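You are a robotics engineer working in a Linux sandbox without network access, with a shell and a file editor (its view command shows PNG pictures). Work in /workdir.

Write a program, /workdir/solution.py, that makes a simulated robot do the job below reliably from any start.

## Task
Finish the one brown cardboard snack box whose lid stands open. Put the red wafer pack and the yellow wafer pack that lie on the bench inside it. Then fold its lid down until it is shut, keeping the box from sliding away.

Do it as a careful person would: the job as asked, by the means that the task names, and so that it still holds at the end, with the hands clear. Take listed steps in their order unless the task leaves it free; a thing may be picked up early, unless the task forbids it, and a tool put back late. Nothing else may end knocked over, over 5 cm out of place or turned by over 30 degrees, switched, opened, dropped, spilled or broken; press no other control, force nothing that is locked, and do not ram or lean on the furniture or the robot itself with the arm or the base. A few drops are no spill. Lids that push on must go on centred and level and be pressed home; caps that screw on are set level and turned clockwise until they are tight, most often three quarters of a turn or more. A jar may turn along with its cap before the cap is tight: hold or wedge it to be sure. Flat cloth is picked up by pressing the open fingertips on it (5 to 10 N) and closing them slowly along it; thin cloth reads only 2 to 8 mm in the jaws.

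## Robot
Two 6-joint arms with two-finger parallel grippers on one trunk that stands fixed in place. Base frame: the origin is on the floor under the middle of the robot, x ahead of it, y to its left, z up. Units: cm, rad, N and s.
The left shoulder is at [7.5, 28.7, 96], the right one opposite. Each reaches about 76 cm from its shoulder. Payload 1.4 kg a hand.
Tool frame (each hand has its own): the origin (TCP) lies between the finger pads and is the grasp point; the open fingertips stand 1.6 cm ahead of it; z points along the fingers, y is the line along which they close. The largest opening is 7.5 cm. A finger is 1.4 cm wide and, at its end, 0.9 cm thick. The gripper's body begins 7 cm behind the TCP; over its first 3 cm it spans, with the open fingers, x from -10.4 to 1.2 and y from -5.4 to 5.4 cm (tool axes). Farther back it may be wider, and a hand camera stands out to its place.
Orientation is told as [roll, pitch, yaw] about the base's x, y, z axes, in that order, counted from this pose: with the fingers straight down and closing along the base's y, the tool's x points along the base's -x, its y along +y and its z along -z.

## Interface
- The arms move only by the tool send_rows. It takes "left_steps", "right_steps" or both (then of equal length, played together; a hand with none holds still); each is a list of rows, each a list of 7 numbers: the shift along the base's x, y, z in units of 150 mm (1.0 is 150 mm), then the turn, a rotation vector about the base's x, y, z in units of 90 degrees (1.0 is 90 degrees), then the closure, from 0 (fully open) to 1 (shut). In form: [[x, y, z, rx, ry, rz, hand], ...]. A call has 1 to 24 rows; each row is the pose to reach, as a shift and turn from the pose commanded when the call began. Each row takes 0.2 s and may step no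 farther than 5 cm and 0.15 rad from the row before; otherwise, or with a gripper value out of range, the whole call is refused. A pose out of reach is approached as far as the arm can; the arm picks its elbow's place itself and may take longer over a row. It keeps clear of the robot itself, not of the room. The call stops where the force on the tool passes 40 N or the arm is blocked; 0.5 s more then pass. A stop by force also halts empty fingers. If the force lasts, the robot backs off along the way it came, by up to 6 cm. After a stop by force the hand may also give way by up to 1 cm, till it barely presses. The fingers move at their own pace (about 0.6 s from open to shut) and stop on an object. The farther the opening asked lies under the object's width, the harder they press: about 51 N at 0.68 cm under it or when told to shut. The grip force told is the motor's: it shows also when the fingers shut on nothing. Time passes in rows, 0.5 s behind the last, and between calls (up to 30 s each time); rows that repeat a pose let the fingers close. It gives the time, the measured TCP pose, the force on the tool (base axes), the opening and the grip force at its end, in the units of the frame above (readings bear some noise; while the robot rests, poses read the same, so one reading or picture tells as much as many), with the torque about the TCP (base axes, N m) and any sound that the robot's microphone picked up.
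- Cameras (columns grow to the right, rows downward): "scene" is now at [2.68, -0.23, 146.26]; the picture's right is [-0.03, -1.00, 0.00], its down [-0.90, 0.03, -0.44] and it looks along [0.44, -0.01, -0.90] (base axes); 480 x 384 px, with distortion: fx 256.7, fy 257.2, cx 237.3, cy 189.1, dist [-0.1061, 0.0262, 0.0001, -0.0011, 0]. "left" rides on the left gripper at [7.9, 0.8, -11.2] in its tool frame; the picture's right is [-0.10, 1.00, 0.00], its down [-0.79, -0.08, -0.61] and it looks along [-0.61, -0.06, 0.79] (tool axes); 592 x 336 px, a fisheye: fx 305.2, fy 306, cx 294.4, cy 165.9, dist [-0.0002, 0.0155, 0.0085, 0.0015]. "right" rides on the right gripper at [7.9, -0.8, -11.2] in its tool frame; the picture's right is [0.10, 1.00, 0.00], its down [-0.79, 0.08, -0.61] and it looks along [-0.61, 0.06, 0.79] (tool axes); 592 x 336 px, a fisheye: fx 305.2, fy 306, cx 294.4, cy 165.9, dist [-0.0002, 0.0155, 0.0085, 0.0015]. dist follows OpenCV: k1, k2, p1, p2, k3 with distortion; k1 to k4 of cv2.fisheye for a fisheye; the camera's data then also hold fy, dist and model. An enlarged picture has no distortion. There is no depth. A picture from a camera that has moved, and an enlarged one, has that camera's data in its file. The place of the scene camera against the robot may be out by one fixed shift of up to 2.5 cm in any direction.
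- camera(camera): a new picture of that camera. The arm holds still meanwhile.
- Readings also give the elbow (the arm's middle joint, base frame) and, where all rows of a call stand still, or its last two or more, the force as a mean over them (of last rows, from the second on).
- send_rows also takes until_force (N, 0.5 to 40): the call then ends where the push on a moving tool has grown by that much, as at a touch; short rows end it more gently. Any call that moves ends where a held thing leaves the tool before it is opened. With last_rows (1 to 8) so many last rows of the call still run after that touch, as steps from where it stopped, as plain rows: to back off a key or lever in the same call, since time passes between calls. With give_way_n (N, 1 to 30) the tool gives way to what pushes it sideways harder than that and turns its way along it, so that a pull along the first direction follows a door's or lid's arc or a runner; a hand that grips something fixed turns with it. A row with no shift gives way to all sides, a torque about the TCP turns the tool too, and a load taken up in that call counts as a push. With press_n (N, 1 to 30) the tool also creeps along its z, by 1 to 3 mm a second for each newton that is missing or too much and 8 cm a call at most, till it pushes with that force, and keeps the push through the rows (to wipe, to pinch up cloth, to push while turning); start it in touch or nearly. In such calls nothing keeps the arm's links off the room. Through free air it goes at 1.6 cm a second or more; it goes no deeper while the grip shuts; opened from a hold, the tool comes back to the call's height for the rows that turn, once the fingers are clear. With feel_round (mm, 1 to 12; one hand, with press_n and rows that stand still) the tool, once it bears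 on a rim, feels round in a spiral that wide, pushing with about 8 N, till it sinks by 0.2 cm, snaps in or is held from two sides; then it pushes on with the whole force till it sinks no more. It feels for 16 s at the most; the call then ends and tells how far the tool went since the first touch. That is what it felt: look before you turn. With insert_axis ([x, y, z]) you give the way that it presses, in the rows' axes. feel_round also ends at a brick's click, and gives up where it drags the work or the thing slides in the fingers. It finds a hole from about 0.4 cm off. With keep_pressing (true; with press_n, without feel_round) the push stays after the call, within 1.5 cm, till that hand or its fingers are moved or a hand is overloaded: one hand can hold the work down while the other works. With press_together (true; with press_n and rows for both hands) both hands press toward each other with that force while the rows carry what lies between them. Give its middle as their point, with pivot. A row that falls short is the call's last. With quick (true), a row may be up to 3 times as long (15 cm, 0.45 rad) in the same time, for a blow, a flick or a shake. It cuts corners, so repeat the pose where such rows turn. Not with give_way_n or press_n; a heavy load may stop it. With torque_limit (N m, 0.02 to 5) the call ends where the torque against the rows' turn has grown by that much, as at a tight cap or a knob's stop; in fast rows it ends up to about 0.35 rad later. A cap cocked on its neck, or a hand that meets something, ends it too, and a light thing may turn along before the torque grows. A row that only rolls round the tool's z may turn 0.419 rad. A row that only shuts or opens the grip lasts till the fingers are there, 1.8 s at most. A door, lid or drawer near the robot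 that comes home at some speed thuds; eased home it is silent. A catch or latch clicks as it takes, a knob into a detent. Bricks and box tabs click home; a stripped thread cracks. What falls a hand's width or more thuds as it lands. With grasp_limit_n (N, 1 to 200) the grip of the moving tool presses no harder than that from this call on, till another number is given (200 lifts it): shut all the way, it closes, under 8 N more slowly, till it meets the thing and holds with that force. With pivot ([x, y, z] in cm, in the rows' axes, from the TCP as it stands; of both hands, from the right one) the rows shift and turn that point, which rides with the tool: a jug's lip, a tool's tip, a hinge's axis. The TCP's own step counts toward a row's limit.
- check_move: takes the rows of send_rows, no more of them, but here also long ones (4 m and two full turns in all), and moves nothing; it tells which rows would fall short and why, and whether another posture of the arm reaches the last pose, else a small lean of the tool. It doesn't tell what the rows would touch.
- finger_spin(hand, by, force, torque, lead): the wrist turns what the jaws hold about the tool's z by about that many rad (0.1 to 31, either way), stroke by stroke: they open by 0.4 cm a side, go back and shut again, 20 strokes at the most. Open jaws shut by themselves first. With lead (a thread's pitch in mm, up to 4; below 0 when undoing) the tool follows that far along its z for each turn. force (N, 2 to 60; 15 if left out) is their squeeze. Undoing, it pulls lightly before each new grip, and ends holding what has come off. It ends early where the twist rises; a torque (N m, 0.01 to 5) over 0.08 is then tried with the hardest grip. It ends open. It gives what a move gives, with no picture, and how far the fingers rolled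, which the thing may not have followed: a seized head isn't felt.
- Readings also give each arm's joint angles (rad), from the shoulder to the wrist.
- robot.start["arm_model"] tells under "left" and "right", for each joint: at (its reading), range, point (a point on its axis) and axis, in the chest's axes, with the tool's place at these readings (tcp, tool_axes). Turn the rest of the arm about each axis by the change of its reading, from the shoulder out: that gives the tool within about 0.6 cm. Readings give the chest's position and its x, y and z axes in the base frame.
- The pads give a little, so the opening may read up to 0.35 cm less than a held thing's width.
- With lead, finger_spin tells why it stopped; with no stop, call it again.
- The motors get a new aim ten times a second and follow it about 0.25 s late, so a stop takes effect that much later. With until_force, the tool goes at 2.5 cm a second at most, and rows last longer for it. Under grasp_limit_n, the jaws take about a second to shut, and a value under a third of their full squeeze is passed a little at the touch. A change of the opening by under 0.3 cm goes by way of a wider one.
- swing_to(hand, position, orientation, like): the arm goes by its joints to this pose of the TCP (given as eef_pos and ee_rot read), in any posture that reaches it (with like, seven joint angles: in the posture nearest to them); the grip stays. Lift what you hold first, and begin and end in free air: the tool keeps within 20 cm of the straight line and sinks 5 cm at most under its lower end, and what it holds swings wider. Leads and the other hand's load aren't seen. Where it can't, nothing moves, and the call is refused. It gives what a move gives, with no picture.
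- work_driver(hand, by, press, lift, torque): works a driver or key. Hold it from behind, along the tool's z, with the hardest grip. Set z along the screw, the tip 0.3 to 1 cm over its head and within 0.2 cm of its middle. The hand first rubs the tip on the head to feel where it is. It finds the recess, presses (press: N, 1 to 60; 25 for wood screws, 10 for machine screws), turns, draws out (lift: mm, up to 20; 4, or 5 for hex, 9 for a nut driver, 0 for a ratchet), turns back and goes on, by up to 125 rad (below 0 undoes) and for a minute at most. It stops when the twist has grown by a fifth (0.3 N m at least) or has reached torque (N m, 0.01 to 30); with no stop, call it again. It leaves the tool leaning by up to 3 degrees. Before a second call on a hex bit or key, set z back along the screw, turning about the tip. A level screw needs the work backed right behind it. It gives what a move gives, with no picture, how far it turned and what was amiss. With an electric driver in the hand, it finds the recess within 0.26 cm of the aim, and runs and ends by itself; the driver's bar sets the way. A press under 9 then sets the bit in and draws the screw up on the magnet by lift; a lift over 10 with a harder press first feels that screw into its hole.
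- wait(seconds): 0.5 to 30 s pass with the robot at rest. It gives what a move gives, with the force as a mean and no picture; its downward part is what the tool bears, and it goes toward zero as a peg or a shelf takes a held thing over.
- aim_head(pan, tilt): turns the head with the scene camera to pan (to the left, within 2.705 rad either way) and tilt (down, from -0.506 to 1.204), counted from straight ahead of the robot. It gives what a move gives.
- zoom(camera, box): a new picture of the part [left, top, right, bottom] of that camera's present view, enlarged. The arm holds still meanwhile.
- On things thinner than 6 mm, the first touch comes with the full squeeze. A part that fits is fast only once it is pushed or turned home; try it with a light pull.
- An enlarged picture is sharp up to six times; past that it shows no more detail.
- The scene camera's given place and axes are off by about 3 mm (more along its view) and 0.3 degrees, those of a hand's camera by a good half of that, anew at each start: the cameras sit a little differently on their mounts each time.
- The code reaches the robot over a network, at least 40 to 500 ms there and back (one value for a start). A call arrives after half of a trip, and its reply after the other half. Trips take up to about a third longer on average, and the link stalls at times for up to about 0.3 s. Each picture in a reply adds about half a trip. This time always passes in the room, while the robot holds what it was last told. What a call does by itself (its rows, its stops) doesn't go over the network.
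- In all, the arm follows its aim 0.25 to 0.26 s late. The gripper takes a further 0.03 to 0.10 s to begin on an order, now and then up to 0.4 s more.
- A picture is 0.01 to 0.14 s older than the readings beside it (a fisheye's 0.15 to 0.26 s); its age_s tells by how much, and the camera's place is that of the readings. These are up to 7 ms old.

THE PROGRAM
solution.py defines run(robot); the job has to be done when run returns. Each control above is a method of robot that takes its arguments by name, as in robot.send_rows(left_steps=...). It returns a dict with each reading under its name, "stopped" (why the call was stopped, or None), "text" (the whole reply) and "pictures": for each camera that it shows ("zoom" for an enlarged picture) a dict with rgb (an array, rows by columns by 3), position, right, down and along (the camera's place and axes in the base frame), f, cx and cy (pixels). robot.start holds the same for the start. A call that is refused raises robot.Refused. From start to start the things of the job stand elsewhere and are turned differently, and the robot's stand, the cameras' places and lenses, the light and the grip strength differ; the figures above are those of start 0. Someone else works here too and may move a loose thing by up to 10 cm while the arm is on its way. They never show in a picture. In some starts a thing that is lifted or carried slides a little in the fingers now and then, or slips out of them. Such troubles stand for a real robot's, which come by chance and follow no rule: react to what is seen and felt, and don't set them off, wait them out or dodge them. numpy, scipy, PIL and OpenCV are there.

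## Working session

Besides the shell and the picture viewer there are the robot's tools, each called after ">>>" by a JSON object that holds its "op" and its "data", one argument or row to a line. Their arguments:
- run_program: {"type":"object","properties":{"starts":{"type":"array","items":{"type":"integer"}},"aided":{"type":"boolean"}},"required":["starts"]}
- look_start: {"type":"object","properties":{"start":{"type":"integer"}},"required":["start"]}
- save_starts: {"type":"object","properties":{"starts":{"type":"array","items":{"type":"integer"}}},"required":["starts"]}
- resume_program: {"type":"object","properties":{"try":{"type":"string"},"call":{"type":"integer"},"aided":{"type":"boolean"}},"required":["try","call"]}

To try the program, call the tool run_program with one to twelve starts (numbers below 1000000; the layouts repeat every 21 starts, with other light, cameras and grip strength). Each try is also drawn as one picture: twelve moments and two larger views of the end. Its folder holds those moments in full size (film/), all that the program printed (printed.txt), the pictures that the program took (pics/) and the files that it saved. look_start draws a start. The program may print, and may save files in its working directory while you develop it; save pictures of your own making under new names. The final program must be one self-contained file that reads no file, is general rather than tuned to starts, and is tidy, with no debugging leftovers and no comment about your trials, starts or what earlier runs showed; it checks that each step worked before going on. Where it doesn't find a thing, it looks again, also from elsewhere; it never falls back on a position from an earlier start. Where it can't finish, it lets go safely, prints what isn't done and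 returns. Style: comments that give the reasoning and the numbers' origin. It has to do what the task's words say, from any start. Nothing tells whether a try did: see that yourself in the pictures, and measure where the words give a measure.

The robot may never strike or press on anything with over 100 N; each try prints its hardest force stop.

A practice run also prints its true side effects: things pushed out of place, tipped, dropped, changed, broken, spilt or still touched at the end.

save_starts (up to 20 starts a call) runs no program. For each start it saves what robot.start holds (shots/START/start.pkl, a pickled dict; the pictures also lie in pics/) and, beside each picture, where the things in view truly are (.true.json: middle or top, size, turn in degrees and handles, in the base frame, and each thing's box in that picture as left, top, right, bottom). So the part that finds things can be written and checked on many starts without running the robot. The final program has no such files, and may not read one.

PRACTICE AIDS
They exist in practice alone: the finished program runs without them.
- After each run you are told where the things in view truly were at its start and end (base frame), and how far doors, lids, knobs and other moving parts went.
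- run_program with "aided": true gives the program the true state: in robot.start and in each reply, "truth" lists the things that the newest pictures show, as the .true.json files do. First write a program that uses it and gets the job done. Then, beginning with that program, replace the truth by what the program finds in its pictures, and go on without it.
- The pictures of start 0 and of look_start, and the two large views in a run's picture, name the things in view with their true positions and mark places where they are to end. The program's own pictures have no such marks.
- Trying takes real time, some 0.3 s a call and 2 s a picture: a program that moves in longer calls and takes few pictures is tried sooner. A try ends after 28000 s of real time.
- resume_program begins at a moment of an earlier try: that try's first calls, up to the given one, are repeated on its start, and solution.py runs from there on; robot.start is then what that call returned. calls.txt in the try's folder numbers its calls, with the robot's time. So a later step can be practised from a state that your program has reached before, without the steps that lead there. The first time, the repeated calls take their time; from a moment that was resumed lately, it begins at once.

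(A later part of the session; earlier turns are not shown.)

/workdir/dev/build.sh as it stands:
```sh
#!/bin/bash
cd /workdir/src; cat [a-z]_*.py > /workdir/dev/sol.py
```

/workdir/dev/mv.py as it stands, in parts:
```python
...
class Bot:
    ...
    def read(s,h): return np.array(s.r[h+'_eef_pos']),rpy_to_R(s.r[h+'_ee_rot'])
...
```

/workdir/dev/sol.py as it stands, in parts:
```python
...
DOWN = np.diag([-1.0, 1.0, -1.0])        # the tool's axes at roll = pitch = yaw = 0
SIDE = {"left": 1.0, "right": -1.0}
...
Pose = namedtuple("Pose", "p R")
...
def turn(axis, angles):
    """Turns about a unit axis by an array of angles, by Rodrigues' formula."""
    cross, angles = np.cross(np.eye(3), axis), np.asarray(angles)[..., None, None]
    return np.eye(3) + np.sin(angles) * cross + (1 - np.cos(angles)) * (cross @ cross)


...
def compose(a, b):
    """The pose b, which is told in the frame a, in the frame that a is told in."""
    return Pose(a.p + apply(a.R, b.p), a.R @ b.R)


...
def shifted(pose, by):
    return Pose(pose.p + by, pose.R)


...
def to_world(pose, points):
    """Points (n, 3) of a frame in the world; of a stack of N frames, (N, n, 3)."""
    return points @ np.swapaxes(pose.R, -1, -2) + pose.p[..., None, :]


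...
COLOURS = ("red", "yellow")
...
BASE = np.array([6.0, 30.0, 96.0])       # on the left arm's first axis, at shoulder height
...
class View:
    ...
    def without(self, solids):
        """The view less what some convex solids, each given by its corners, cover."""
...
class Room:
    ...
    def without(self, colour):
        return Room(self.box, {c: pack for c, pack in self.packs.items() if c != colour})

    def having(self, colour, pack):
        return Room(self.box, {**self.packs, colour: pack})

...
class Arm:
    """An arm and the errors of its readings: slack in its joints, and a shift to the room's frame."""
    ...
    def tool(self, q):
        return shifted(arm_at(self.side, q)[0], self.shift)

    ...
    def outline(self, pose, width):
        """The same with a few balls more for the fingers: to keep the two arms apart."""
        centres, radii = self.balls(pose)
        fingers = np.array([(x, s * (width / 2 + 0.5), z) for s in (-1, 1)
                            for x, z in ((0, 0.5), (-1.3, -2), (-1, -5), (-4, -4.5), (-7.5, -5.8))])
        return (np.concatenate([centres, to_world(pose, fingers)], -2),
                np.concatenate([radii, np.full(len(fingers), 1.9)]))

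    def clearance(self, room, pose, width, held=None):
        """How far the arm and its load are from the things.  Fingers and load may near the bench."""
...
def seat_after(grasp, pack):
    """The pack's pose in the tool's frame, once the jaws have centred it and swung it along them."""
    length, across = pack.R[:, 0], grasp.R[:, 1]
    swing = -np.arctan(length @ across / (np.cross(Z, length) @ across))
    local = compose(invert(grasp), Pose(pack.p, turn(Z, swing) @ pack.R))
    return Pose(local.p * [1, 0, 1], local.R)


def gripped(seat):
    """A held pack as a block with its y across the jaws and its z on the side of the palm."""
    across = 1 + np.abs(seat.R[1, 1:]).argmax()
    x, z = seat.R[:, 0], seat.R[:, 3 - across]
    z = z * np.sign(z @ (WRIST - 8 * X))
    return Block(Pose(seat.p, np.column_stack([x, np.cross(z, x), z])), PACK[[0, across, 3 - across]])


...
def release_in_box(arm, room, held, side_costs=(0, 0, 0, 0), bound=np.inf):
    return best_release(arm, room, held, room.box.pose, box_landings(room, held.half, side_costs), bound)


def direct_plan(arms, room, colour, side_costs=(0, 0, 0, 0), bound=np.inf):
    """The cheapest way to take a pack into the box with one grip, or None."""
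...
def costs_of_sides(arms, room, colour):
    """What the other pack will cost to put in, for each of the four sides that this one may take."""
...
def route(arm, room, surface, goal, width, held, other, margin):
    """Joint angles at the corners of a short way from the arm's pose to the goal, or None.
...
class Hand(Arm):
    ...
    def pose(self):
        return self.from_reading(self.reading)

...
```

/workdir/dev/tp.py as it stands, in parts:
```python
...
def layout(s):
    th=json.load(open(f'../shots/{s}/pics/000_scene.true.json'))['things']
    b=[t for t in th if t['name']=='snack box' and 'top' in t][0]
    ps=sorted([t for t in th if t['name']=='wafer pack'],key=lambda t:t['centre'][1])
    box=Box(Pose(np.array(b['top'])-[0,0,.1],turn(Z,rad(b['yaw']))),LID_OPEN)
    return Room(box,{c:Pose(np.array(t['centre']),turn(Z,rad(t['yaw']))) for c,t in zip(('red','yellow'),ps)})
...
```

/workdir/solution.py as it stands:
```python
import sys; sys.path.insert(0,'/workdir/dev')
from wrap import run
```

>>> {"op": "run_program", "data": {
  "starts": [210,211,212,213,214,215,216,217,218,219,220,221]
}}

```text
start 210: the program ran to its end; ended at 280 s after 109 calls; force stops 0; side effects: none; picture: runs/042_start210/film.png
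truly, at the start (base frame, cm): wafer pack middle [56.5, -34.4, 72.0], turned 17.0 degrees; snack box top [47.5, -5.5, 71.1], turned 147.0 degrees; wafer pack middle [45.5, 26.8, 72.0], turned -109.0 degrees; lid middle [42.9, -12.5, 83.8], turned to 117.4 degrees (shut 0.0, open 115.0); snack box middle [47.5, -5.5, 74.2], turned 147.0 degrees
truly, at the end (base frame, cm): wafer pack middle [45.9, -6.3, 72.1], turned -34.0 degrees; snack box top [47.7, -5.2, 71.1], turned 147.0 degrees; wafer pack middle [49.1, -2.7, 73.1], turned 146.0 degrees; lid middle [48.3, -4.3, 77.0], turned to 0.8 degrees (shut 0.0, open 115.0)
truly, parts that move: lid turns from 0 (shut) to 115 (open) degrees: 117.4 at the start, 0.1 to 118.2 on the way, 0.8 at the end; left front corner flap tab turns from 0 (shut) to 60 (open) degrees: -0 at the start, -0 to -0 on the way, -0 at the end; right front corner flap turns from 0 (shut) to 90 (open) degrees: 0 at the start, 0 to 0 on the way, 0 at the end; front wall turns from 0 (shut) to 90 (open) degrees: 0 at the start, 0 to 0 on the way, 0 at the end; left front corner flap turns from 0 (shut) to 90 (open) degrees: 3.6 at the start, 3.6 to 3.6 on the way, 3.6 at the end; right side wall turns from 0 (shut) to 90 (open) degrees: 0 at the start, 0 to 0 on the way, 0 at the end; left side wall turns from 0 (shut) to 90 (open) degrees: 2.5 at the start, 2.2 to 2.5 on the way, 2.2 at the end; right front corner flap tab turns from 0 (shut) to 60 (open) degrees: 0.1 at the start, 0.1 to 0.1 on the way, 0.1 at the end
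Both packs are in the box and its lid is shut.

start 211: the program ran to its end; ended at 280 s after 126 calls; force stops 0; side effects: none; picture: runs/042_start211/film.png
truly, at the start (base frame, cm): wafer pack middle [48.3, -8.0, 72.0], turned 55.0 degrees; snack box top [56.4, 6.5, 71.1], turned -168.0 degrees; wafer pack middle [57.7, 20.9, 72.0], turned -57.0 degrees; lid middle [58.1, -1.7, 83.8], turned to 117.4 degrees (shut 0.0, open 115.0); snack box middle [56.4, 6.5, 74.2], turned -168.0 degrees
truly, at the end (base frame, cm): wafer pack middle [52.8, 6.4, 72.1], turned -78.0 degrees; snack box top [56.4, 6.8, 71.1], turned -168.0 degrees; wafer pack middle [58.7, 7.7, 72.1], turned -79.0 degrees; lid middle [56.2, 7.8, 77.0], turned to 0.8 degrees (shut 0.0, open 115.0)
truly, parts that move: lid turns from 0 (shut) to 115 (open) degrees: 117.4 at the start, -0 to 118.3 on the way, 0.8 at the end; left front corner flap turns from 0 (shut) to 90 (open) degrees: 3.6 at the start, 3.6 to 178.2 on the way, 178.2 at the end; left front corner flap tab turns from 0 (shut) to 60 (open) degrees: -0 at the start, -0 to -0 on the way, -0 at the end; left side wall front tab turns from 0 (shut) to 60 (open) degrees: -0 at the start, -0 to -0 on the way, -0 at the end; left front corner flap turns from 0 (shut) to 90 (open) degrees: 3.6 at the start, 3.6 to 3.6 on the way, 3.6 at the end; left front corner flap turns from 0 (shut) to 90 (open) degrees: 1.1 at the start, 1.1 to 1.1 on the way, 1.1 at the end; front wall turns from 0 (shut) to 90 (open) degrees: 0 at the start, 0 to 0 on the way, 0 at the end; right front corner flap turns from 0 (shut) to 90 (open) degrees: 0 at the start, 0 to 0 on the way, 0 at the end
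Both packs are in the box and its lid is shut.

start 212: the program ran to its end; ended at 236 s after 108 calls; force stops 0; side effects: none; picture: runs/042_start212/film.png
truly, at the start (base frame, cm): wafer pack middle [43.5, -27.8, 72.0], turned -46.0 degrees; snack box top [43.9, -7.9, 71.1], turned -118.0 degrees; wafer pack middle [56.1, 13.7, 72.0], turned 107.0 degrees; lid middle [51.3, -11.8, 83.8], turned to 117.3 degrees (shut 0.0, open 115.0); snack box middle [43.9, -7.9, 74.2], turned -118.0 degrees
truly, at the end (base frame, cm): wafer pack middle [42.9, -9.6, 72.1], turned -26.0 degrees; wafer pack middle [45.1, -4.7, 72.1], turned 151.0 degrees; lid middle [43.0, -7.0, 77.0], turned to 0.8 degrees (shut 0.0, open 115.0)
truly, parts that move: lid turns from 0 (shut) to 115 (open) degrees: 117.3 at the start, -0 to 119.3 on the way, 0.8 at the end; front wall turns from 0 (shut) to 90 (open) degrees: 0 at the start, 0 to 0 on the way, 0 at the end; right front corner flap turns from 0 (shut) to 90 (open) degrees: 0 at the start, 0 to 0 on the way, 0 at the end; left front corner flap turns from 0 (shut) to 90 (open) degrees: 3.6 at the start, 3.6 to 3.6 on the way, 3.6 at the end; right front corner flap turns from 0 (shut) to 90 (open) degrees: 0 at the start, 0 to 0 on the way, 0 at the end; right front corner flap turns from 0 (shut) to 90 (open) degrees: 0 at the start, 0 to 0 on the way, 0 at the end; left front corner flap turns from 0 (shut) to 90 (open) degrees: 3.6 at the start, 3.6 to 3.6 on the way, 3.6 at the end; left front corner flap turns from 0 (shut) to 90 (open) degrees: 1.1 at the start, 1.1 to 1.1 on the way, 1.1 at the end
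Both packs are in the box and its lid is shut.

start 213: the program ran to its end; ended at 262 s after 111 calls; force stops 0; side effects: none; picture: runs/042_start213/film.png
truly, at the start (base frame, cm): wafer pack middle [62.7, -29.8, 72.0], turned 32.0 degrees; snack box top [58.1, -3.6, 71.1], turned -1.0 degrees; wafer pack middle [49.5, 17.0, 72.0], turned -93.0 degrees; lid middle [58.3, 4.8, 83.8], turned to 117.4 degrees (shut 0.0, open 115.0); snack box middle [58.1, -3.6, 74.2], turned -1.0 degrees
truly, at the end (base frame, cm): wafer pack middle [60.2, -4.5, 72.1], turned 89.0 degrees; snack box top [58.0, -3.6, 71.1], turned -2.0 degrees; wafer pack middle [56.0, -4.2, 73.4], turned -1.0 degrees; lid middle [58.0, -4.7, 77.0], turned to 0.8 degrees (shut 0.0, open 115.0)
truly, parts that move: lid turns from 0 (shut) to 115 (open) degrees: 117.4 at the start, -0 to 117.9 on the way, 0.8 at the end; right front corner flap turns from 0 (shut) to 90 (open) degrees: 0 at the start, 0 to 0 on the way, 0 at the end; front wall turns from 0 (shut) to 90 (open) degrees: 0 at the start, 0 to 0 on the way, 0 at the end; left front corner flap turns from 0 (shut) to 90 (open) degrees: 3.6 at the start, 3.6 to 3.6 on the way, 3.6 at the end; right side wall turns from 0 (shut) to 90 (open) degrees: 0 at the start, 0 to 0 on the way, 0 at the end; left side wall turns from 0 (shut) to 90 (open) degrees: 2.5 at the start, 2.2 to 2.5 on the way, 2.2 at the end; left front corner flap tab turns from 0 (shut) to 60 (open) degrees: -0 at the start, -0 to -0 on the way, -0 at the end; left front corner flap turns from 0 (shut) to 90 (open) degrees: 3.6 at the start, 3.6 to 3.6 on the way, 3.6 at the end
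Both packs are in the box and its lid is shut.

start 214: the program ran to its end; ended at 328 s after 140 calls; force stops 0; side effects: none; picture: runs/042_start214/film.png
truly, at the start (base frame, cm): wafer pack middle [50.0, -22.2, 72.0], turned -156.0 degrees; snack box top [50.9, -7.0, 71.1], turned -111.0 degrees; wafer pack middle [61.0, 8.4, 72.0], turned 50.0 degrees; lid middle [58.8, -10.0, 83.8], turned to 117.4 degrees (shut 0.0, open 115.0); snack box middle [50.9, -7.0, 74.2], turned -111.0 degrees
truly, at the end (base frame, cm): wafer pack middle [50.1, -9.1, 72.1], turned 160.0 degrees; wafer pack middle [51.8, -4.8, 72.1], turned -22.0 degrees; lid middle [49.9, -6.4, 77.0], turned to 0.8 degrees (shut 0.0, open 115.0)
truly, parts that move: lid turns from 0 (shut) to 115 (open) degrees: 117.4 at the start, -0 to 117.6 on the way, 0.8 at the end; left front corner flap turns from 0 (shut) to 90 (open) degrees: 3.6 at the start, 3.6 to 3.6 on the way, 3.6 at the end; left front corner flap tab turns from 0 (shut) to 60 (open) degrees: -0 at the start, -0 to -0 on the way, -0 at the end; left front corner flap turns from 0 (shut) to 90 (open) degrees: 3.6 at the start, 3.6 to 3.6 on the way, 3.6 at the end; left front corner flap turns from 0 (shut) to 90 (open) degrees: 1.1 at the start, 1.1 to 1.1 on the way, 1.1 at the end; front wall turns from 0 (shut) to 90 (open) degrees: 0 at the start, 0 to 0 on the way, 0 at the end; front wall turns from 0 (shut) to 90 (open) degrees: 0 at the start, 0 to 0 on the way, 0 at the end; right front corner flap tab turns from 0 (shut) to 60 (open) degrees: 0.1 at the start, 0.1 to 0.1 on the way, 0.1 at the end
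Looking again: the right arm was stopped (stopped in row 13 (right hand): the held thing left the tool; the commanded pose is now the measured one).
Both packs are in the box and its lid is shut.

start 215: the program ran to its end; ended at 249 s after 103 calls; force stops 0; side effects: none; picture: runs/042_start215/film.png
truly, at the start (base frame, cm): wafer pack middle [64.3, -27.4, 72.0], turned 76.0 degrees; snack box top [50.0, 3.8, 71.1], turned -156.0 degrees; wafer pack middle [65.4, 20.1, 72.0], turned 165.0 degrees; lid middle [53.4, -3.9, 83.8], turned to 117.3 degrees (shut 0.0, open 115.0); snack box middle [50.0, 3.8, 74.2], turned -156.0 degrees
truly, at the end (base frame, cm): wafer pack middle [49.9, 6.0, 72.1], turned 24.0 degrees; snack box top [50.1, 3.9, 71.1], turned -157.0 degrees; wafer pack middle [51.1, 1.6, 72.1], turned -156.0 degrees; lid middle [49.7, 4.9, 77.0], turned to 0.8 degrees (shut 0.0, open 115.0)
truly, parts that move: lid turns from 0 (shut) to 115 (open) degrees: 117.3 at the start, -0 to 118.4 on the way, 0.8 at the end; right front corner flap turns from 0 (shut) to 90 (open) degrees: 0 at the start, 0 to 0 on the way, 0 at the end; front wall turns from 0 (shut) to 90 (open) degrees: 0 at the start, 0 to 0 on the way, 0 at the end; front wall turns from 0 (shut) to 90 (open) degrees: 0 at the start, 0 to 0 on the way, 0 at the end; left front corner flap turns from 0 (shut) to 90 (open) degrees: 3.6 at the start, 3.6 to 178.2 on the way, 3.6 at the end; right side wall turns from 0 (shut) to 90 (open) degrees: 0 at the start, 0 to 0 on the way, 0 at the end; left side wall turns from 0 (shut) to 90 (open) degrees: 2.5 at the start, 2.2 to 2.5 on the way, 2.2 at the end; right front corner flap tab turns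 from 0 (shut) to 60 (open) degrees: 0.1 at the start, 0.1 to 0.1 on the way, 0.1 at the end
Both packs are in the box and its lid is shut.

start 216: the program ran to its end; ended at 258 s after 116 calls; force stops 0; side effects: none; picture: runs/042_start216/film.png
truly, at the start (base frame, cm): wafer pack middle [57.5, -30.7, 72.0], turned -26.0 degrees; snack box top [53.1, -7.1, 71.1], turned 27.0 degrees; wafer pack middle [59.5, 21.7, 72.0], turned -66.0 degrees; lid middle [49.3, 0.4, 83.8], turned to 117.4 degrees (shut 0.0, open 115.0); snack box middle [53.1, -7.1, 74.2], turned 27.0 degrees
truly, at the end (base frame, cm): wafer pack middle [55.8, -6.1, 72.1], turned 118.0 degrees; wafer pack middle [52.2, -9.6, 73.3], turned 28.0 degrees; lid middle [53.7, -8.3, 77.0], turned to 0.8 degrees (shut 0.0, open 115.0)
truly, parts that move: lid turns from 0 (shut) to 115 (open) degrees: 117.4 at the start, -0 to 118.7 on the way, 0.8 at the end; left front corner flap turns from 0 (shut) to 90 (open) degrees: 3.6 at the start, 3.6 to 3.6 on the way, 3.6 at the end; left front corner flap turns from 0 (shut) to 90 (open) degrees: 1.1 at the start, 1.1 to 1.1 on the way, 1.1 at the end; front wall turns from 0 (shut) to 90 (open) degrees: 0 at the start, 0 to 0 on the way, 0 at the end; right front corner flap turns from 0 (shut) to 90 (open) degrees: 0 at the start, 0 to 0 on the way, 0 at the end; left side wall turns from 0 (shut) to 90 (open) degrees: 2.5 at the start, 2.2 to 2.5 on the way, 2.5 at the end; front wall turns from 0 (shut) to 90 (open) degrees: 0 at the start, 0 to 0 on the way, 0 at the end; front wall turns from 0 (shut) to 90 (open) degrees: 0 at the start, 0 to 0 on the way, 0 at the end
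Both packs are in the box and its lid is shut.

start 217: the program ran to its end; ended at 258 s after 110 calls; force stops 0; side effects: none; picture: runs/042_start217/film.png
truly, at the start (base frame, cm): wafer pack middle [48.5, -31.5, 72.0], turned -21.0 degrees; snack box top [43.3, -7.7, 71.1], turned -171.0 degrees; wafer pack middle [48.1, 18.1, 72.0], turned -19.0 degrees; lid middle [44.7, -16.0, 83.8], turned to 117.3 degrees (shut 0.0, open 115.0); snack box middle [43.3, -7.7, 74.2], turned -171.0 degrees
truly, at the end (base frame, cm): wafer pack middle [40.2, -7.9, 72.1], turned -81.0 degrees; snack box top [43.3, -7.4, 71.1], turned -171.0 degrees; wafer pack middle [46.1, -6.7, 72.1], turned -80.0 degrees; lid middle [43.1, -6.3, 77.0], turned to 0.8 degrees (shut 0.0, open 115.0)
truly, parts that move: lid turns from 0 (shut) to 115 (open) degrees: 117.3 at the start, -0 to 119.2 on the way, 0.8 at the end; front wall turns from 0 (shut) to 90 (open) degrees: 0 at the start, 0 to 0 on the way, 0 at the end; right front corner flap turns from 0 (shut) to 90 (open) degrees: 0 at the start, 0 to 0 on the way, 0 at the end; left front corner flap turns from 0 (shut) to 90 (open) degrees: 3.6 at the start, 3.6 to 3.6 on the way, 3.6 at the end; right side wall turns from 0 (shut) to 90 (open) degrees: 0 at the start, 0 to 0 on the way, 0 at the end; left side wall turns from 0 (shut) to 90 (open) degrees: 2.5 at the start, 2.2 to 2.5 on the way, 2.2 at the end; right front corner flap tab turns from 0 (shut) to 60 (open) degrees: 0.1 at the start, 0.1 to 0.1 on the way, 0.1 at the end; front wall turns from 0 (shut) to 90 (open) degrees: 0 at the start, 0 to 0 on the way, 0 at the end
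Both packs are in the box and its lid is shut.

start 218: the program ran to its end; ended at 250 s after 118 calls; force stops 0; side effects: none; picture: runs/042_start218/film.png
truly, at the start (base frame, cm): wafer pack middle [57.4, -29.8, 72.0], turned 57.0 degrees; snack box top [51.1, -1.1, 71.1], turned -15.0 degrees; wafer pack middle [52.1, 26.2, 72.0], turned -69.0 degrees; lid middle [53.3, 7.0, 83.8], turned to 117.4 degrees (shut 0.0, open 115.0); snack box middle [51.1, -1.1, 74.2], turned -15.0 degrees
truly, at the end (base frame, cm): wafer pack middle [47.9, -0.5, 72.1], turned 73.0 degrees; wafer pack middle [53.6, -2.1, 72.1], turned 71.0 degrees; lid middle [50.4, -2.1, 77.0], turned to 0.8 degrees (shut 0.0, open 115.0)
truly, parts that move: lid turns from 0 (shut) to 115 (open) degrees: 117.4 at the start, 0.1 to 121.7 on the way, 0.8 at the end; left front corner flap turns from 0 (shut) to 90 (open) degrees: 3.6 at the start, 3.6 to 3.6 on the way, 3.6 at the end; left front corner flap tab turns from 0 (shut) to 60 (open) degrees: -0 at the start, -0 to -0 on the way, -0 at the end; left front corner flap turns from 0 (shut) to 90 (open) degrees: 3.6 at the start, 3.6 to 3.6 on the way, 3.6 at the end; left front corner flap turns from 0 (shut) to 90 (open) degrees: 1.1 at the start, 1.1 to 1.1 on the way, 1.1 at the end; right front corner flap turns from 0 (shut) to 90 (open) degrees: 0 at the start, 0 to 0 on the way, 0 at the end; front wall turns from 0 (shut) to 90 (open) degrees: 0 at the start, 0 to 0 on the way, 0 at the end; right side wall turns from 0 (shut) to 90 (open) degrees: 0 at the start, 0 to 0 on the way, 0 at the end
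Both packs are in the box and its lid is shut.

start 219: the program ran to its end; ended at 271 s after 110 calls; force stops 0; side effects: none; picture: runs/042_start219/film.png
truly, at the start (base frame, cm): wafer pack middle [67.2, -39.1, 72.0], turned -50.0 degrees; snack box top [61.3, 7.6, 71.1], turned -143.0 degrees; wafer pack middle [63.9, 25.6, 72.0], turned 61.0 degrees; lid middle [66.4, 0.9, 83.8], turned to 117.4 degrees (shut 0.0, open 115.0); snack box middle [61.3, 7.6, 74.2], turned -143.0 degrees
truly, at the end (base frame, cm): wafer pack middle [62.8, 8.8, 72.1], turned -53.0 degrees; snack box top [61.2, 7.6, 71.1], turned -143.0 degrees; wafer pack middle [59.0, 6.1, 72.1], turned -52.0 degrees; lid middle [60.6, 8.5, 77.0], turned to 0.8 degrees (shut 0.0, open 115.0)
truly, parts that move: lid turns from 0 (shut) to 115 (open) degrees: 117.4 at the start, -0 to 120 on the way, 0.8 at the end; front wall turns from 0 (shut) to 90 (open) degrees: 0 at the start, 0 to 0 on the way, 0 at the end; right front corner flap turns from 0 (shut) to 90 (open) degrees: 0 at the start, 0 to 0 on the way, 0 at the end; left front corner flap turns from 0 (shut) to 90 (open) degrees: 3.6 at the start, 3.6 to 3.6 on the way, 3.6 at the end; left front corner flap turns from 0 (shut) to 90 (open) degrees: 1.1 at the start, 1.1 to 1.1 on the way, 1.1 at the end; right side wall turns from 0 (shut) to 90 (open) degrees: 0 at the start, 0 to 0 on the way, 0 at the end; left side wall turns from 0 (shut) to 90 (open) degrees: 2.5 at the start, 2.2 to 2.5 on the way, 2.2 at the end; left front corner flap tab turns from 0 (shut) to 60 (open) degrees: -0 at the start, -0 to -0 on the way, -0 at the end
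Both packs are in the box and its lid is shut.

start 220: the program ran to its end; ended at 259 s after 118 calls; force stops 0; side effects: none; picture: runs/042_start220/film.png
truly, at the start (base frame, cm): wafer pack middle [54.6, -7.5, 72.0], turned 22.0 degrees; snack box top [55.5, 7.6, 71.1], turned 158.0 degrees; wafer pack middle [63.7, 28.1, 72.0], turned -3.0 degrees; lid middle [52.4, -0.2, 83.8], turned to 117.4 degrees (shut 0.0, open 115.0); snack box middle [55.5, 7.6, 74.2], turned 158.0 degrees
truly, at the end (base frame, cm): wafer pack middle [54.2, 6.1, 72.1], turned -24.0 degrees; wafer pack middle [56.3, 10.0, 72.1], turned -24.0 degrees; lid middle [55.9, 8.6, 77.0], turned to 0.8 degrees (shut 0.0, open 115.0)
truly, parts that move: lid turns from 0 (shut) to 115 (open) degrees: 117.4 at the start, -0 to 117.7 on the way, 0.8 at the end; left front corner flap turns from 0 (shut) to 90 (open) degrees: 3.6 at the start, 3.6 to 178.2 on the way, 3.6 at the end; left side wall front tab turns from 0 (shut) to 60 (open) degrees: -0 at the start, -0 to -0 on the way, -0 at the end; left front corner flap tab turns from 0 (shut) to 60 (open) degrees: -0 at the start, -0 to -0 on the way, -0 at the end; left front corner flap turns from 0 (shut) to 90 (open) degrees: 3.6 at the start, 3.6 to 3.6 on the way, 3.6 at the end; left front corner flap turns from 0 (shut) to 90 (open) degrees: 1.1 at the start, 1.1 to 1.1 on the way, 1.1 at the end; front wall turns from 0 (shut) to 90 (open) degrees: 0 at the start, 0 to 0 on the way, 0 at the end; right front corner flap turns from 0 (shut) to 90 (open) degrees: 0 at the start, 0 to 0 on the way, 0 at the end
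Both packs are in the box and its lid is shut.

start 221: the program ran to its end; ended at 280 s after 112 calls; force stops 0; side effects: none; picture: runs/042_start221/film.png
truly, at the start (base frame, cm): wafer pack middle [43.3, -15.9, 72.0], turned -61.0 degrees; snack box top [59.9, 0.6, 71.1], turned -8.0 degrees; wafer pack middle [45.7, 15.7, 72.0], turned 140.0 degrees; lid middle [61.1, 8.9, 83.8], turned to 117.4 degrees (shut 0.0, open 115.0); snack box middle [59.9, 0.6, 74.2], turned -8.0 degrees
truly, at the end (base frame, cm): wafer pack middle [61.9, 0.1, 72.1], turned 82.0 degrees; snack box top [60.0, 0.8, 71.1], turned -8.0 degrees; wafer pack middle [57.9, 0.4, 73.5], turned 172.0 degrees; lid middle [59.8, -0.3, 77.0], turned to 0.8 degrees (shut 0.0, open 115.0)
truly, parts that move: lid turns from 0 (shut) to 115 (open) degrees: 117.4 at the start, -0 to 119.2 on the way, 0.8 at the end; left front corner flap turns from 0 (shut) to 90 (open) degrees: 3.6 at the start, 3.6 to 3.6 on the way, 3.6 at the end; left side wall turns from 0 (shut) to 90 (open) degrees: 2.2 at the start, 2.2 to 2.2 on the way, 2.2 at the end; front wall turns from 0 (shut) to 90 (open) degrees: 0 at the start, 0 to 0 on the way, 0 at the end; front wall turns from 0 (shut) to 90 (open) degrees: 0 at the start, 0 to 0 on the way, 0 at the end; left front corner flap turns from 0 (shut) to 90 (open) degrees: 178.2 at the start, 178.2 to 178.2 on the way, 178.2 at the end; left side wall turns from 0 (shut) to 90 (open) degrees: 2.5 at the start, 2.5 to 2.5 on the way, 2.5 at the end; left back corner flap turns from 0 (shut) to 90 (open) degrees: 0.1 at the start, 0.1 to 0.1 on the way, 0.1 at the end
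Both packs are in the box and its lid is shut.
```

```bash
cd /workdir/dev; python3 sm.py 042; rm -rf src_v31; cp -r ../src src_v31; cp sol.py sol_v31.py; grep -h "carry: highest" ../runs/042_*/log.txt | awk '{printf "%s ",$3}'
```

```text
042_start210 Frr R2.9 Fly R7.3 C1.2r8 t278.9
042_start211 Flr held:v034=0.71 R1.5 Fly Fly held:v084=0.84 R2.9 C1.3r8 thud t278.1
042_start212 Frr R1.8 Fly R3.7 C1.6r17 t234.6
042_start213 Frr R2.7 Fly R5.8 C1.1l8 t259.9
042_start214 Frr STOP !the right arm was stopped (stopped in row 13 (right hand): the held thing left the tool; the commanded pose is now the measured one) Frr R1.8 Fly R3.9 C2.5r8 thud t326.0
042_start215 Frr R5.1 Fly R6.3 C1.0r8 thud t247.4
042_start216 Frr R2.2 Fly R6.9 C1.3l8 thud t256.2
042_start217 Frr R3.7 Fly R2.9 C0.9r8 thud t255.8
042_start218 Frr R2.8 Fly Fly R3.3 C1.0l9 thud t248.6
042_start219 Frr R7.1 Fly R3.3 C2.2r9 thud t268.4
042_start220 Flr R5.8 Fly R5.4 C1.5r17 C1.6r17 t257.2
042_start221 Frr R3.4 Fly R6.2 C1.1l8 t277.5
19.0 10.4 11.1 14.7 11.9 10.8 14.3 22.9 13.6 13.2 10.8 27.9 20.8 17.5 13.1 14.3 27.8 13.6 12.5 21.5 20.3 13.8 11.2 25.1 26.5 12.3 26.7 12.1 12.4 11.8 12.9 15.0 
```

View /workdir/runs/042_start221/film.png

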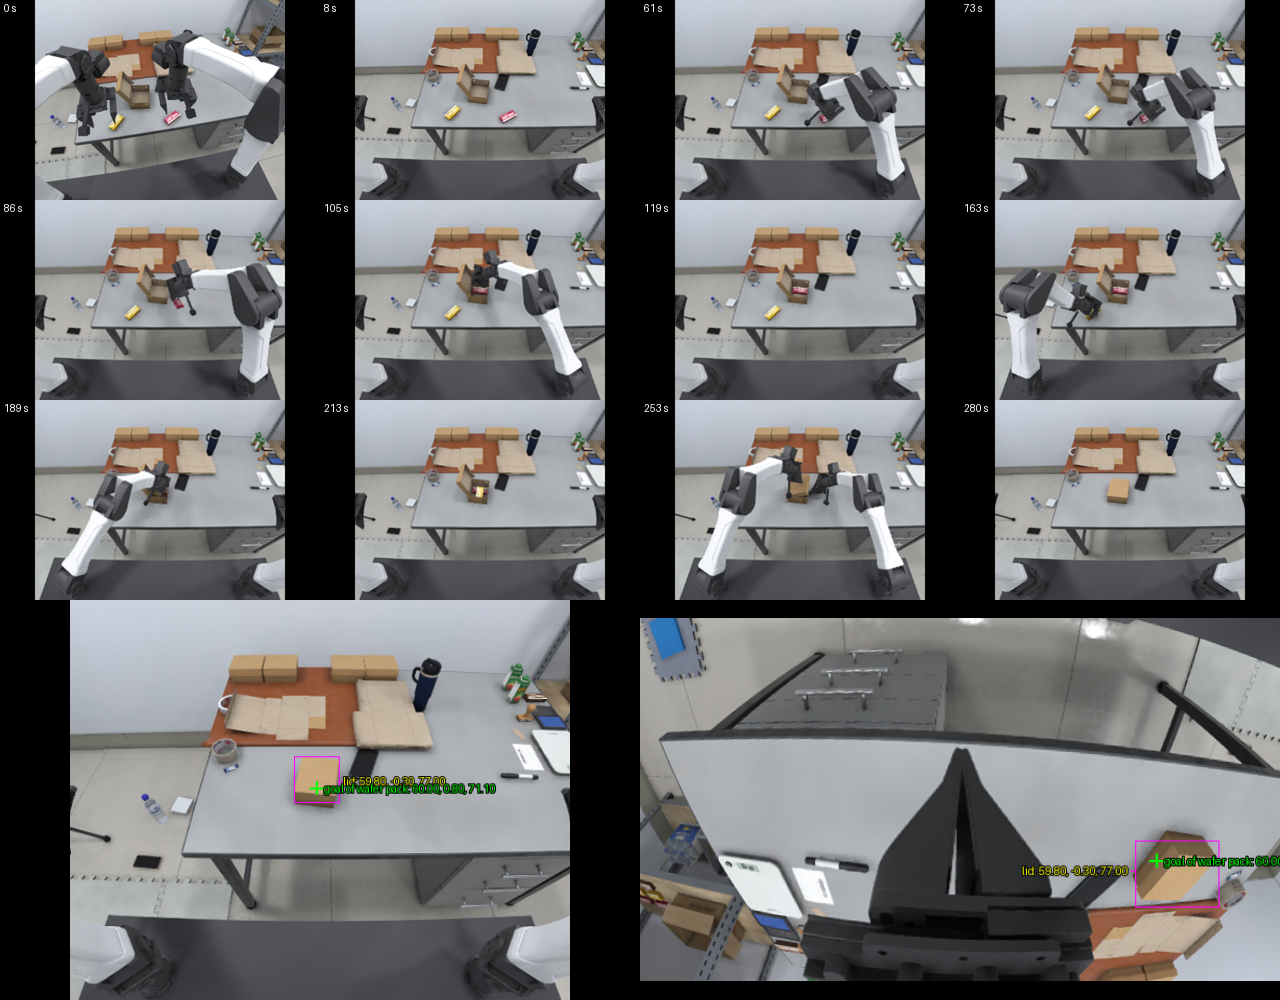

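```bash
cd /workdir/dev; for d in ../runs/042_*; do grep -B6 -A1 "carry: highest \(19\|2[0-9]\)" $d/log.txt | grep "carry\|travel\|fetch " | sed 's/->.*//' | cut -c1-120 | sed "s|^ *|$(basename $d | cut -c10-) |" | grep -v "< fetch"; done; ls t4[1-3].py; head -20 t41.py | cut -c1-200
```

```text
210 carry: highest 19.0 length 49 least x 48
210 - travel right P([47.7 -7.  83.3] z[ 0.16 -0.4  -0.9 ] y152) 
212 carry: highest 22.9 length 42 least x 40
212 - travel right P([ 42.3 -10.5  83.3] z[ 0.24 -0.27 -0.93] y156) 
213 carry: highest 27.9 length 71 least x 48
213 - travel left P([58.4 -4.2 84.2] z[ 0.62 -0.11 -0.78] y154) 
214 carry: highest 20.8 length 41 least x 50
215 carry: highest 27.8 length 57 least x 49
215 - travel right P([48.5  5.6 85.2] z[ 0.46  0.42 -0.78] y-166) 
216 carry: highest 21.5 length 59 least x 55
216 - travel left P([54.6 -8.9 83.5] z[ 0.62  0.07 -0.78] y-142) 
217 carry: highest 20.3 length 64 least x 40
217 - travel right P([40.  -9.4 83.6] z[-0.17 -0.38 -0.91] y104) 
218 carry: highest 25.1 length 64 least x 54
218 - travel left P([52.6 -4.9 83.7] z[ 0.31  0.08 -0.95] y-105) 
219 carry: highest 26.5 length 71 least x 56
219 - travel right P([60.7  8.  84. ] z[ 0.78 -0.13 -0.61] y102) 
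220 carry: highest 26.7 length 65 least x 49
220 - travel left P([51.7  7.2 86.6] z[ 0.28 -0.44 -0.85] y175) 
t41.py
t42.py
t43.py
import glob,re,numpy as np
rows=[]
for f in sorted(glob.glob('runs/0[23]*/moves.txt')):
    last={}
    for l in open(f):
        v=re.findall(r'\[([^\]]*)\]',l); w=l.split()
        try: step,p,q=[np.array(v[k].split(),float) for k in (0,1,3)]
        except: continue
        side,n=w[1],int(w[2])
        if side in last and np.linalg.norm(step[:3])*15<4 and np.abs(step[3:6]).max()<0.03 and not v[5].strip():
            d=p-last[side]-15*step[:3]; rows.append((q[2],q[1],np.linalg.norm(d),d[0],d[2],np.linalg.norm(step[:3])*15,f,w[0]))
        last[side]=p
E=np.array([r[:6] for r in rows])
for lo,hi in zip([0,.5,.55,.6,.65,.7,.75,.8,.9,1.1],[.5,.55,.6,.65,.7,.75,.8,.9,1.1,3]):
    m=(E[:,0]>=lo)&(E[:,0]<hi)
    if m.any(): print(lo,hi,m.sum(),np.round(np.percentile(E[m,2],[50,90,99,100]),2),'share>1.3:',np.round((E[m,2]>1.3).mean(),3))
for r in sorted(rows,key=lambda r:-r[2])[:25]: print(np.round(r[:6],2),r[6][5:-10],r[7])
```

```bash
cd /workdir/dev; export OMP_NUM_THREADS=1 OPENBLAS_NUM_THREADS=1; grep -h "^ *surface" ../runs/042_*/log.txt | sort | uniq | head -4; cat > t50.py <<'E'
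"""cache the carries of all layouts"""
from tp import *
import multiprocessing as mp,pickle
def one(s):
    arms=[Arm('left'),Arm('right')]; room=layout(s); out=[]
    for c in COLOURS:
        sc=costs_of_sides(arms,room,c); p=direct_plan(arms,room,c,sc)
        if not p: room=room.without(c); continue
        held=gripped(seat_after(p.grasp.pose,room.packs[c])); rel=release_in_box(p.grasp.arm,room.without(c),held,sc)
        out.append((s,c,p.grasp.arm.side,room.without(c),held,shifted(p.grasp.pose,p.grasp.lift),rel.entry))
        x,y,yaw=rel.landing; room=room.having(c,compose(room.box.pose,Pose(np.array([x,y,1.1]),turn(Z,yaw))))
    return out
if __name__=='__main__':
    with mp.Pool(2) as pool: pickle.dump(sum(pool.map(one,range(21),1),[]),open('carries.pkl','wb'))
E
time python3 t50.py
cat > t51.py <<'E'
from tp import *
import sol,multiprocessing as mp,pickle
class Surf:
    def inside(s,p): return np.minimum.reduce([p[...,0]-37.5,34-p[...,1],p[...,1]+55])
def one(job):
    s,c,side,room,held,a,b=job; arm=Arm(side); arm.pose=a; o=Arm('left' if side=='right' else 'right')
    park=Pose(BASE*[1,SIDE[o.side],1]+[17,16*SIDE[o.side],4],DOWN); t=time.process_time()
    way=sol.route(arm,room,Surf(),b,3.9,held,o.outline(park,7.5),3.0); t=time.process_time()-t
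    if way is None: return (s,c,None)
    q=np.concatenate([np.linspace(u,v,30) for u,v in zip(way,way[1:])]); P=arm.tool(q); p=to_world(P,held.pose.p)[:,0]
    d=np.linalg.norm(np.diff(p,axis=0),axis=1); h=p[1:,2]-72; cl=arm.clearance(room,P,3.9,held); far=np.minimum(np.linalg.norm(P.p-a.p,axis=1),np.linalg.norm(P.p-b.p,axis=1))>8
    return (s,c,h.max(),d.sum(),d[h>17].sum(),Surf().inside(p).min(),cl[far].min(initial=9),len(way),t)
if __name__=='__main__':
    with mp.Pool(2) as pool: R=pool.map(one,pickle.load(open('carries.pkl','rb')),1)
    for r in R:
        if r[2] is None or r[2]>17 or '-a' in sys.argv: print(r[0],r[1],r[2] and 'top %.0f len %.0f high %.0f inside %.1f clear %.1f corners %d %.0fs'%r[2:])
    A=np.array([r[2:] for r in R if r[2]]); print('total len',A[:,1].sum().round(),'high',A[:,2].sum().round(),'time',A[:,-1].mean().round(1),A[:,-1].max().round(1),'min clear',A[:,4].min().round(1))
E
python3 t51.py
```

```text
     surface 102 [ 45.75 -54.    72.  ] [77.  33.5 72. ]
     surface 121 [ 52.   -54.    72.02] [77.   33.5  72.02]
     surface 124 [ 47.   -54.    72.08] [77.   27.25 72.08]
     surface 125 [ 45.75 -54.    72.  ] [77.  33.5 72. ]
2 red top 22 len 44 high 22 inside 4.0 clear 2.3 corners 5 6s
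5 red top 24 len 74 high 29 inside 11.0 clear 2.6 corners 4 3s
6 yellow top 20 len 59 high 12 inside 12.2 clear 2.5 corners 5 4s
7 red top 19 len 66 high 28 inside 4.1 clear 2.7 corners 5 4s
8 yellow top 25 len 61 high 30 inside 7.8 clear 2.3 corners 5 5s
10 red top 22 len 60 high 29 inside 6.9 clear 2.5 corners 5 8s
16 yellow top 21 len 45 high 13 inside 11.3 clear 2.9 corners 5 4s
total len 1640.0 high 162.0 time 1.9 7.6 min clear 2.3
real	2m17.909s
user	3m53.616s
sys	0m37.426s
```

```bash
cd /workdir/dev; export OMP_NUM_THREADS=1 OPENBLAS_NUM_THREADS=1; cat > t52.py <<'E'
from t51 import *
N=int(sys.argv[1]); sol.SCATTER=np.random.default_rng(int(sys.argv[2])).normal(0,float(sys.argv[3]),(N,6))
if __name__=='__main__':
    J=[j for j in pickle.load(open('carries.pkl','rb')) if (j[0],j[1][0]) in [(2,'r'),(5,'r'),(6,'y'),(7,'r'),(8,'y'),(10,'r'),(16,'y'),(9,'r'),(3,'y')]]
    with mp.Pool(2) as pool: R=pool.map(one,J,1)
    print(' | '.join(f'{r[0]}{r[1][0]} top {r[2]:.0f} hi {r[4]:.0f}' for r in R if r[2]),'sum',sum(r[4] for r in R if r[2]).round(),'t',max(r[-1] for r in R))
E
python3 t52.py 150 1 0.22; python3 t52.py 150 2 0.22; python3 t52.py 500 1 0.22;  python3 t52.py 500 1 0.35
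```

```text
2r top 25 hi 29 | 3y top 11 hi 0 | 5r top 24 hi 44 | 6y top 23 hi 20 | 7r top 21 hi 19 | 8y top 23 hi 31 | 9r top 13 hi 0 | 10r top 24 hi 26 | 16y top 21 hi 12 sum 181.0 t 5.483576566
2r top 25 hi 26 | 3y top 12 hi 0 | 5r top 26 hi 39 | 6y top 22 hi 18 | 7r top 14 hi 0 | 8y top 25 hi 36 | 9r top 12 hi 0 | 10r top 23 hi 27 | 16y top 21 hi 13 sum 158.0 t 7.285307102999999
2r top 25 hi 29 | 3y top 10 hi 0 | 5r top 24 hi 36 | 6y top 21 hi 17 | 7r top 13 hi 0 | 8y top 25 hi 31 | 9r top 11 hi 0 | 10r top 24 hi 28 | 16y top 20 hi 11 sum 151.0 t 63.14689019400001
2r top 24 hi 22 | 3y top 12 hi 0 | 5r top 24 hi 27 | 6y top 22 hi 18 | 7r top 13 hi 0 | 8y top 24 hi 31 | 9r top 12 hi 0 | 10r top 25 hi 25 | 16y top 21 hi 13 sum 137.0 t 28.427436802000003
```

```bash
cd /workdir; bash dev/build.sh; grep -n -i "trial\|earlier\|debug\|\bruns\b\|starts\b\|open(\|pickle\|truth\|import " dev/sol.py | cut -c1-160; grep -c "" dev/sol.py; grep -n "print(" dev/sol.py; cp dev/sol.py solution.py; python3 -c "import ast;ast.parse(open('solution.py').read())"; md5sum solution.py dev/sol_v31.py
```

```text
9:import copy
10:import functools
11:import itertools
12:import re
13:from collections import Counter, namedtuple
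15:import cv2
16:import numpy as np
17:from scipy.ndimage import maximum_filter
18:from scipy.sparse.csgraph import dijkstra
19:from scipy.spatial import ConvexHull
20:from scipy.spatial.transform import Rotation
238:BENCH_GUESS = 72.0       # only starts the search; the box's size in the picture tells the height
376:        """For each of eight directions, how clear an edge across it runs near each pixel."""
1438:        # This window enlarges to a square that runs from the palm to 9 degrees past the tool's z.
2048
2031:                print(f"Looking again: {trouble}.")
2040:                print(f"Could not withdraw: {trouble}.")
2048:    print("Not done: " + "; ".join(undone) + "." if undone else "Both packs are in the box and its lid is shut.")
93a645479e4864e8b6f97eb47b9e2af8  solution.py
93a645479e4864e8b6f97eb47b9e2af8  dev/sol_v31.py
```

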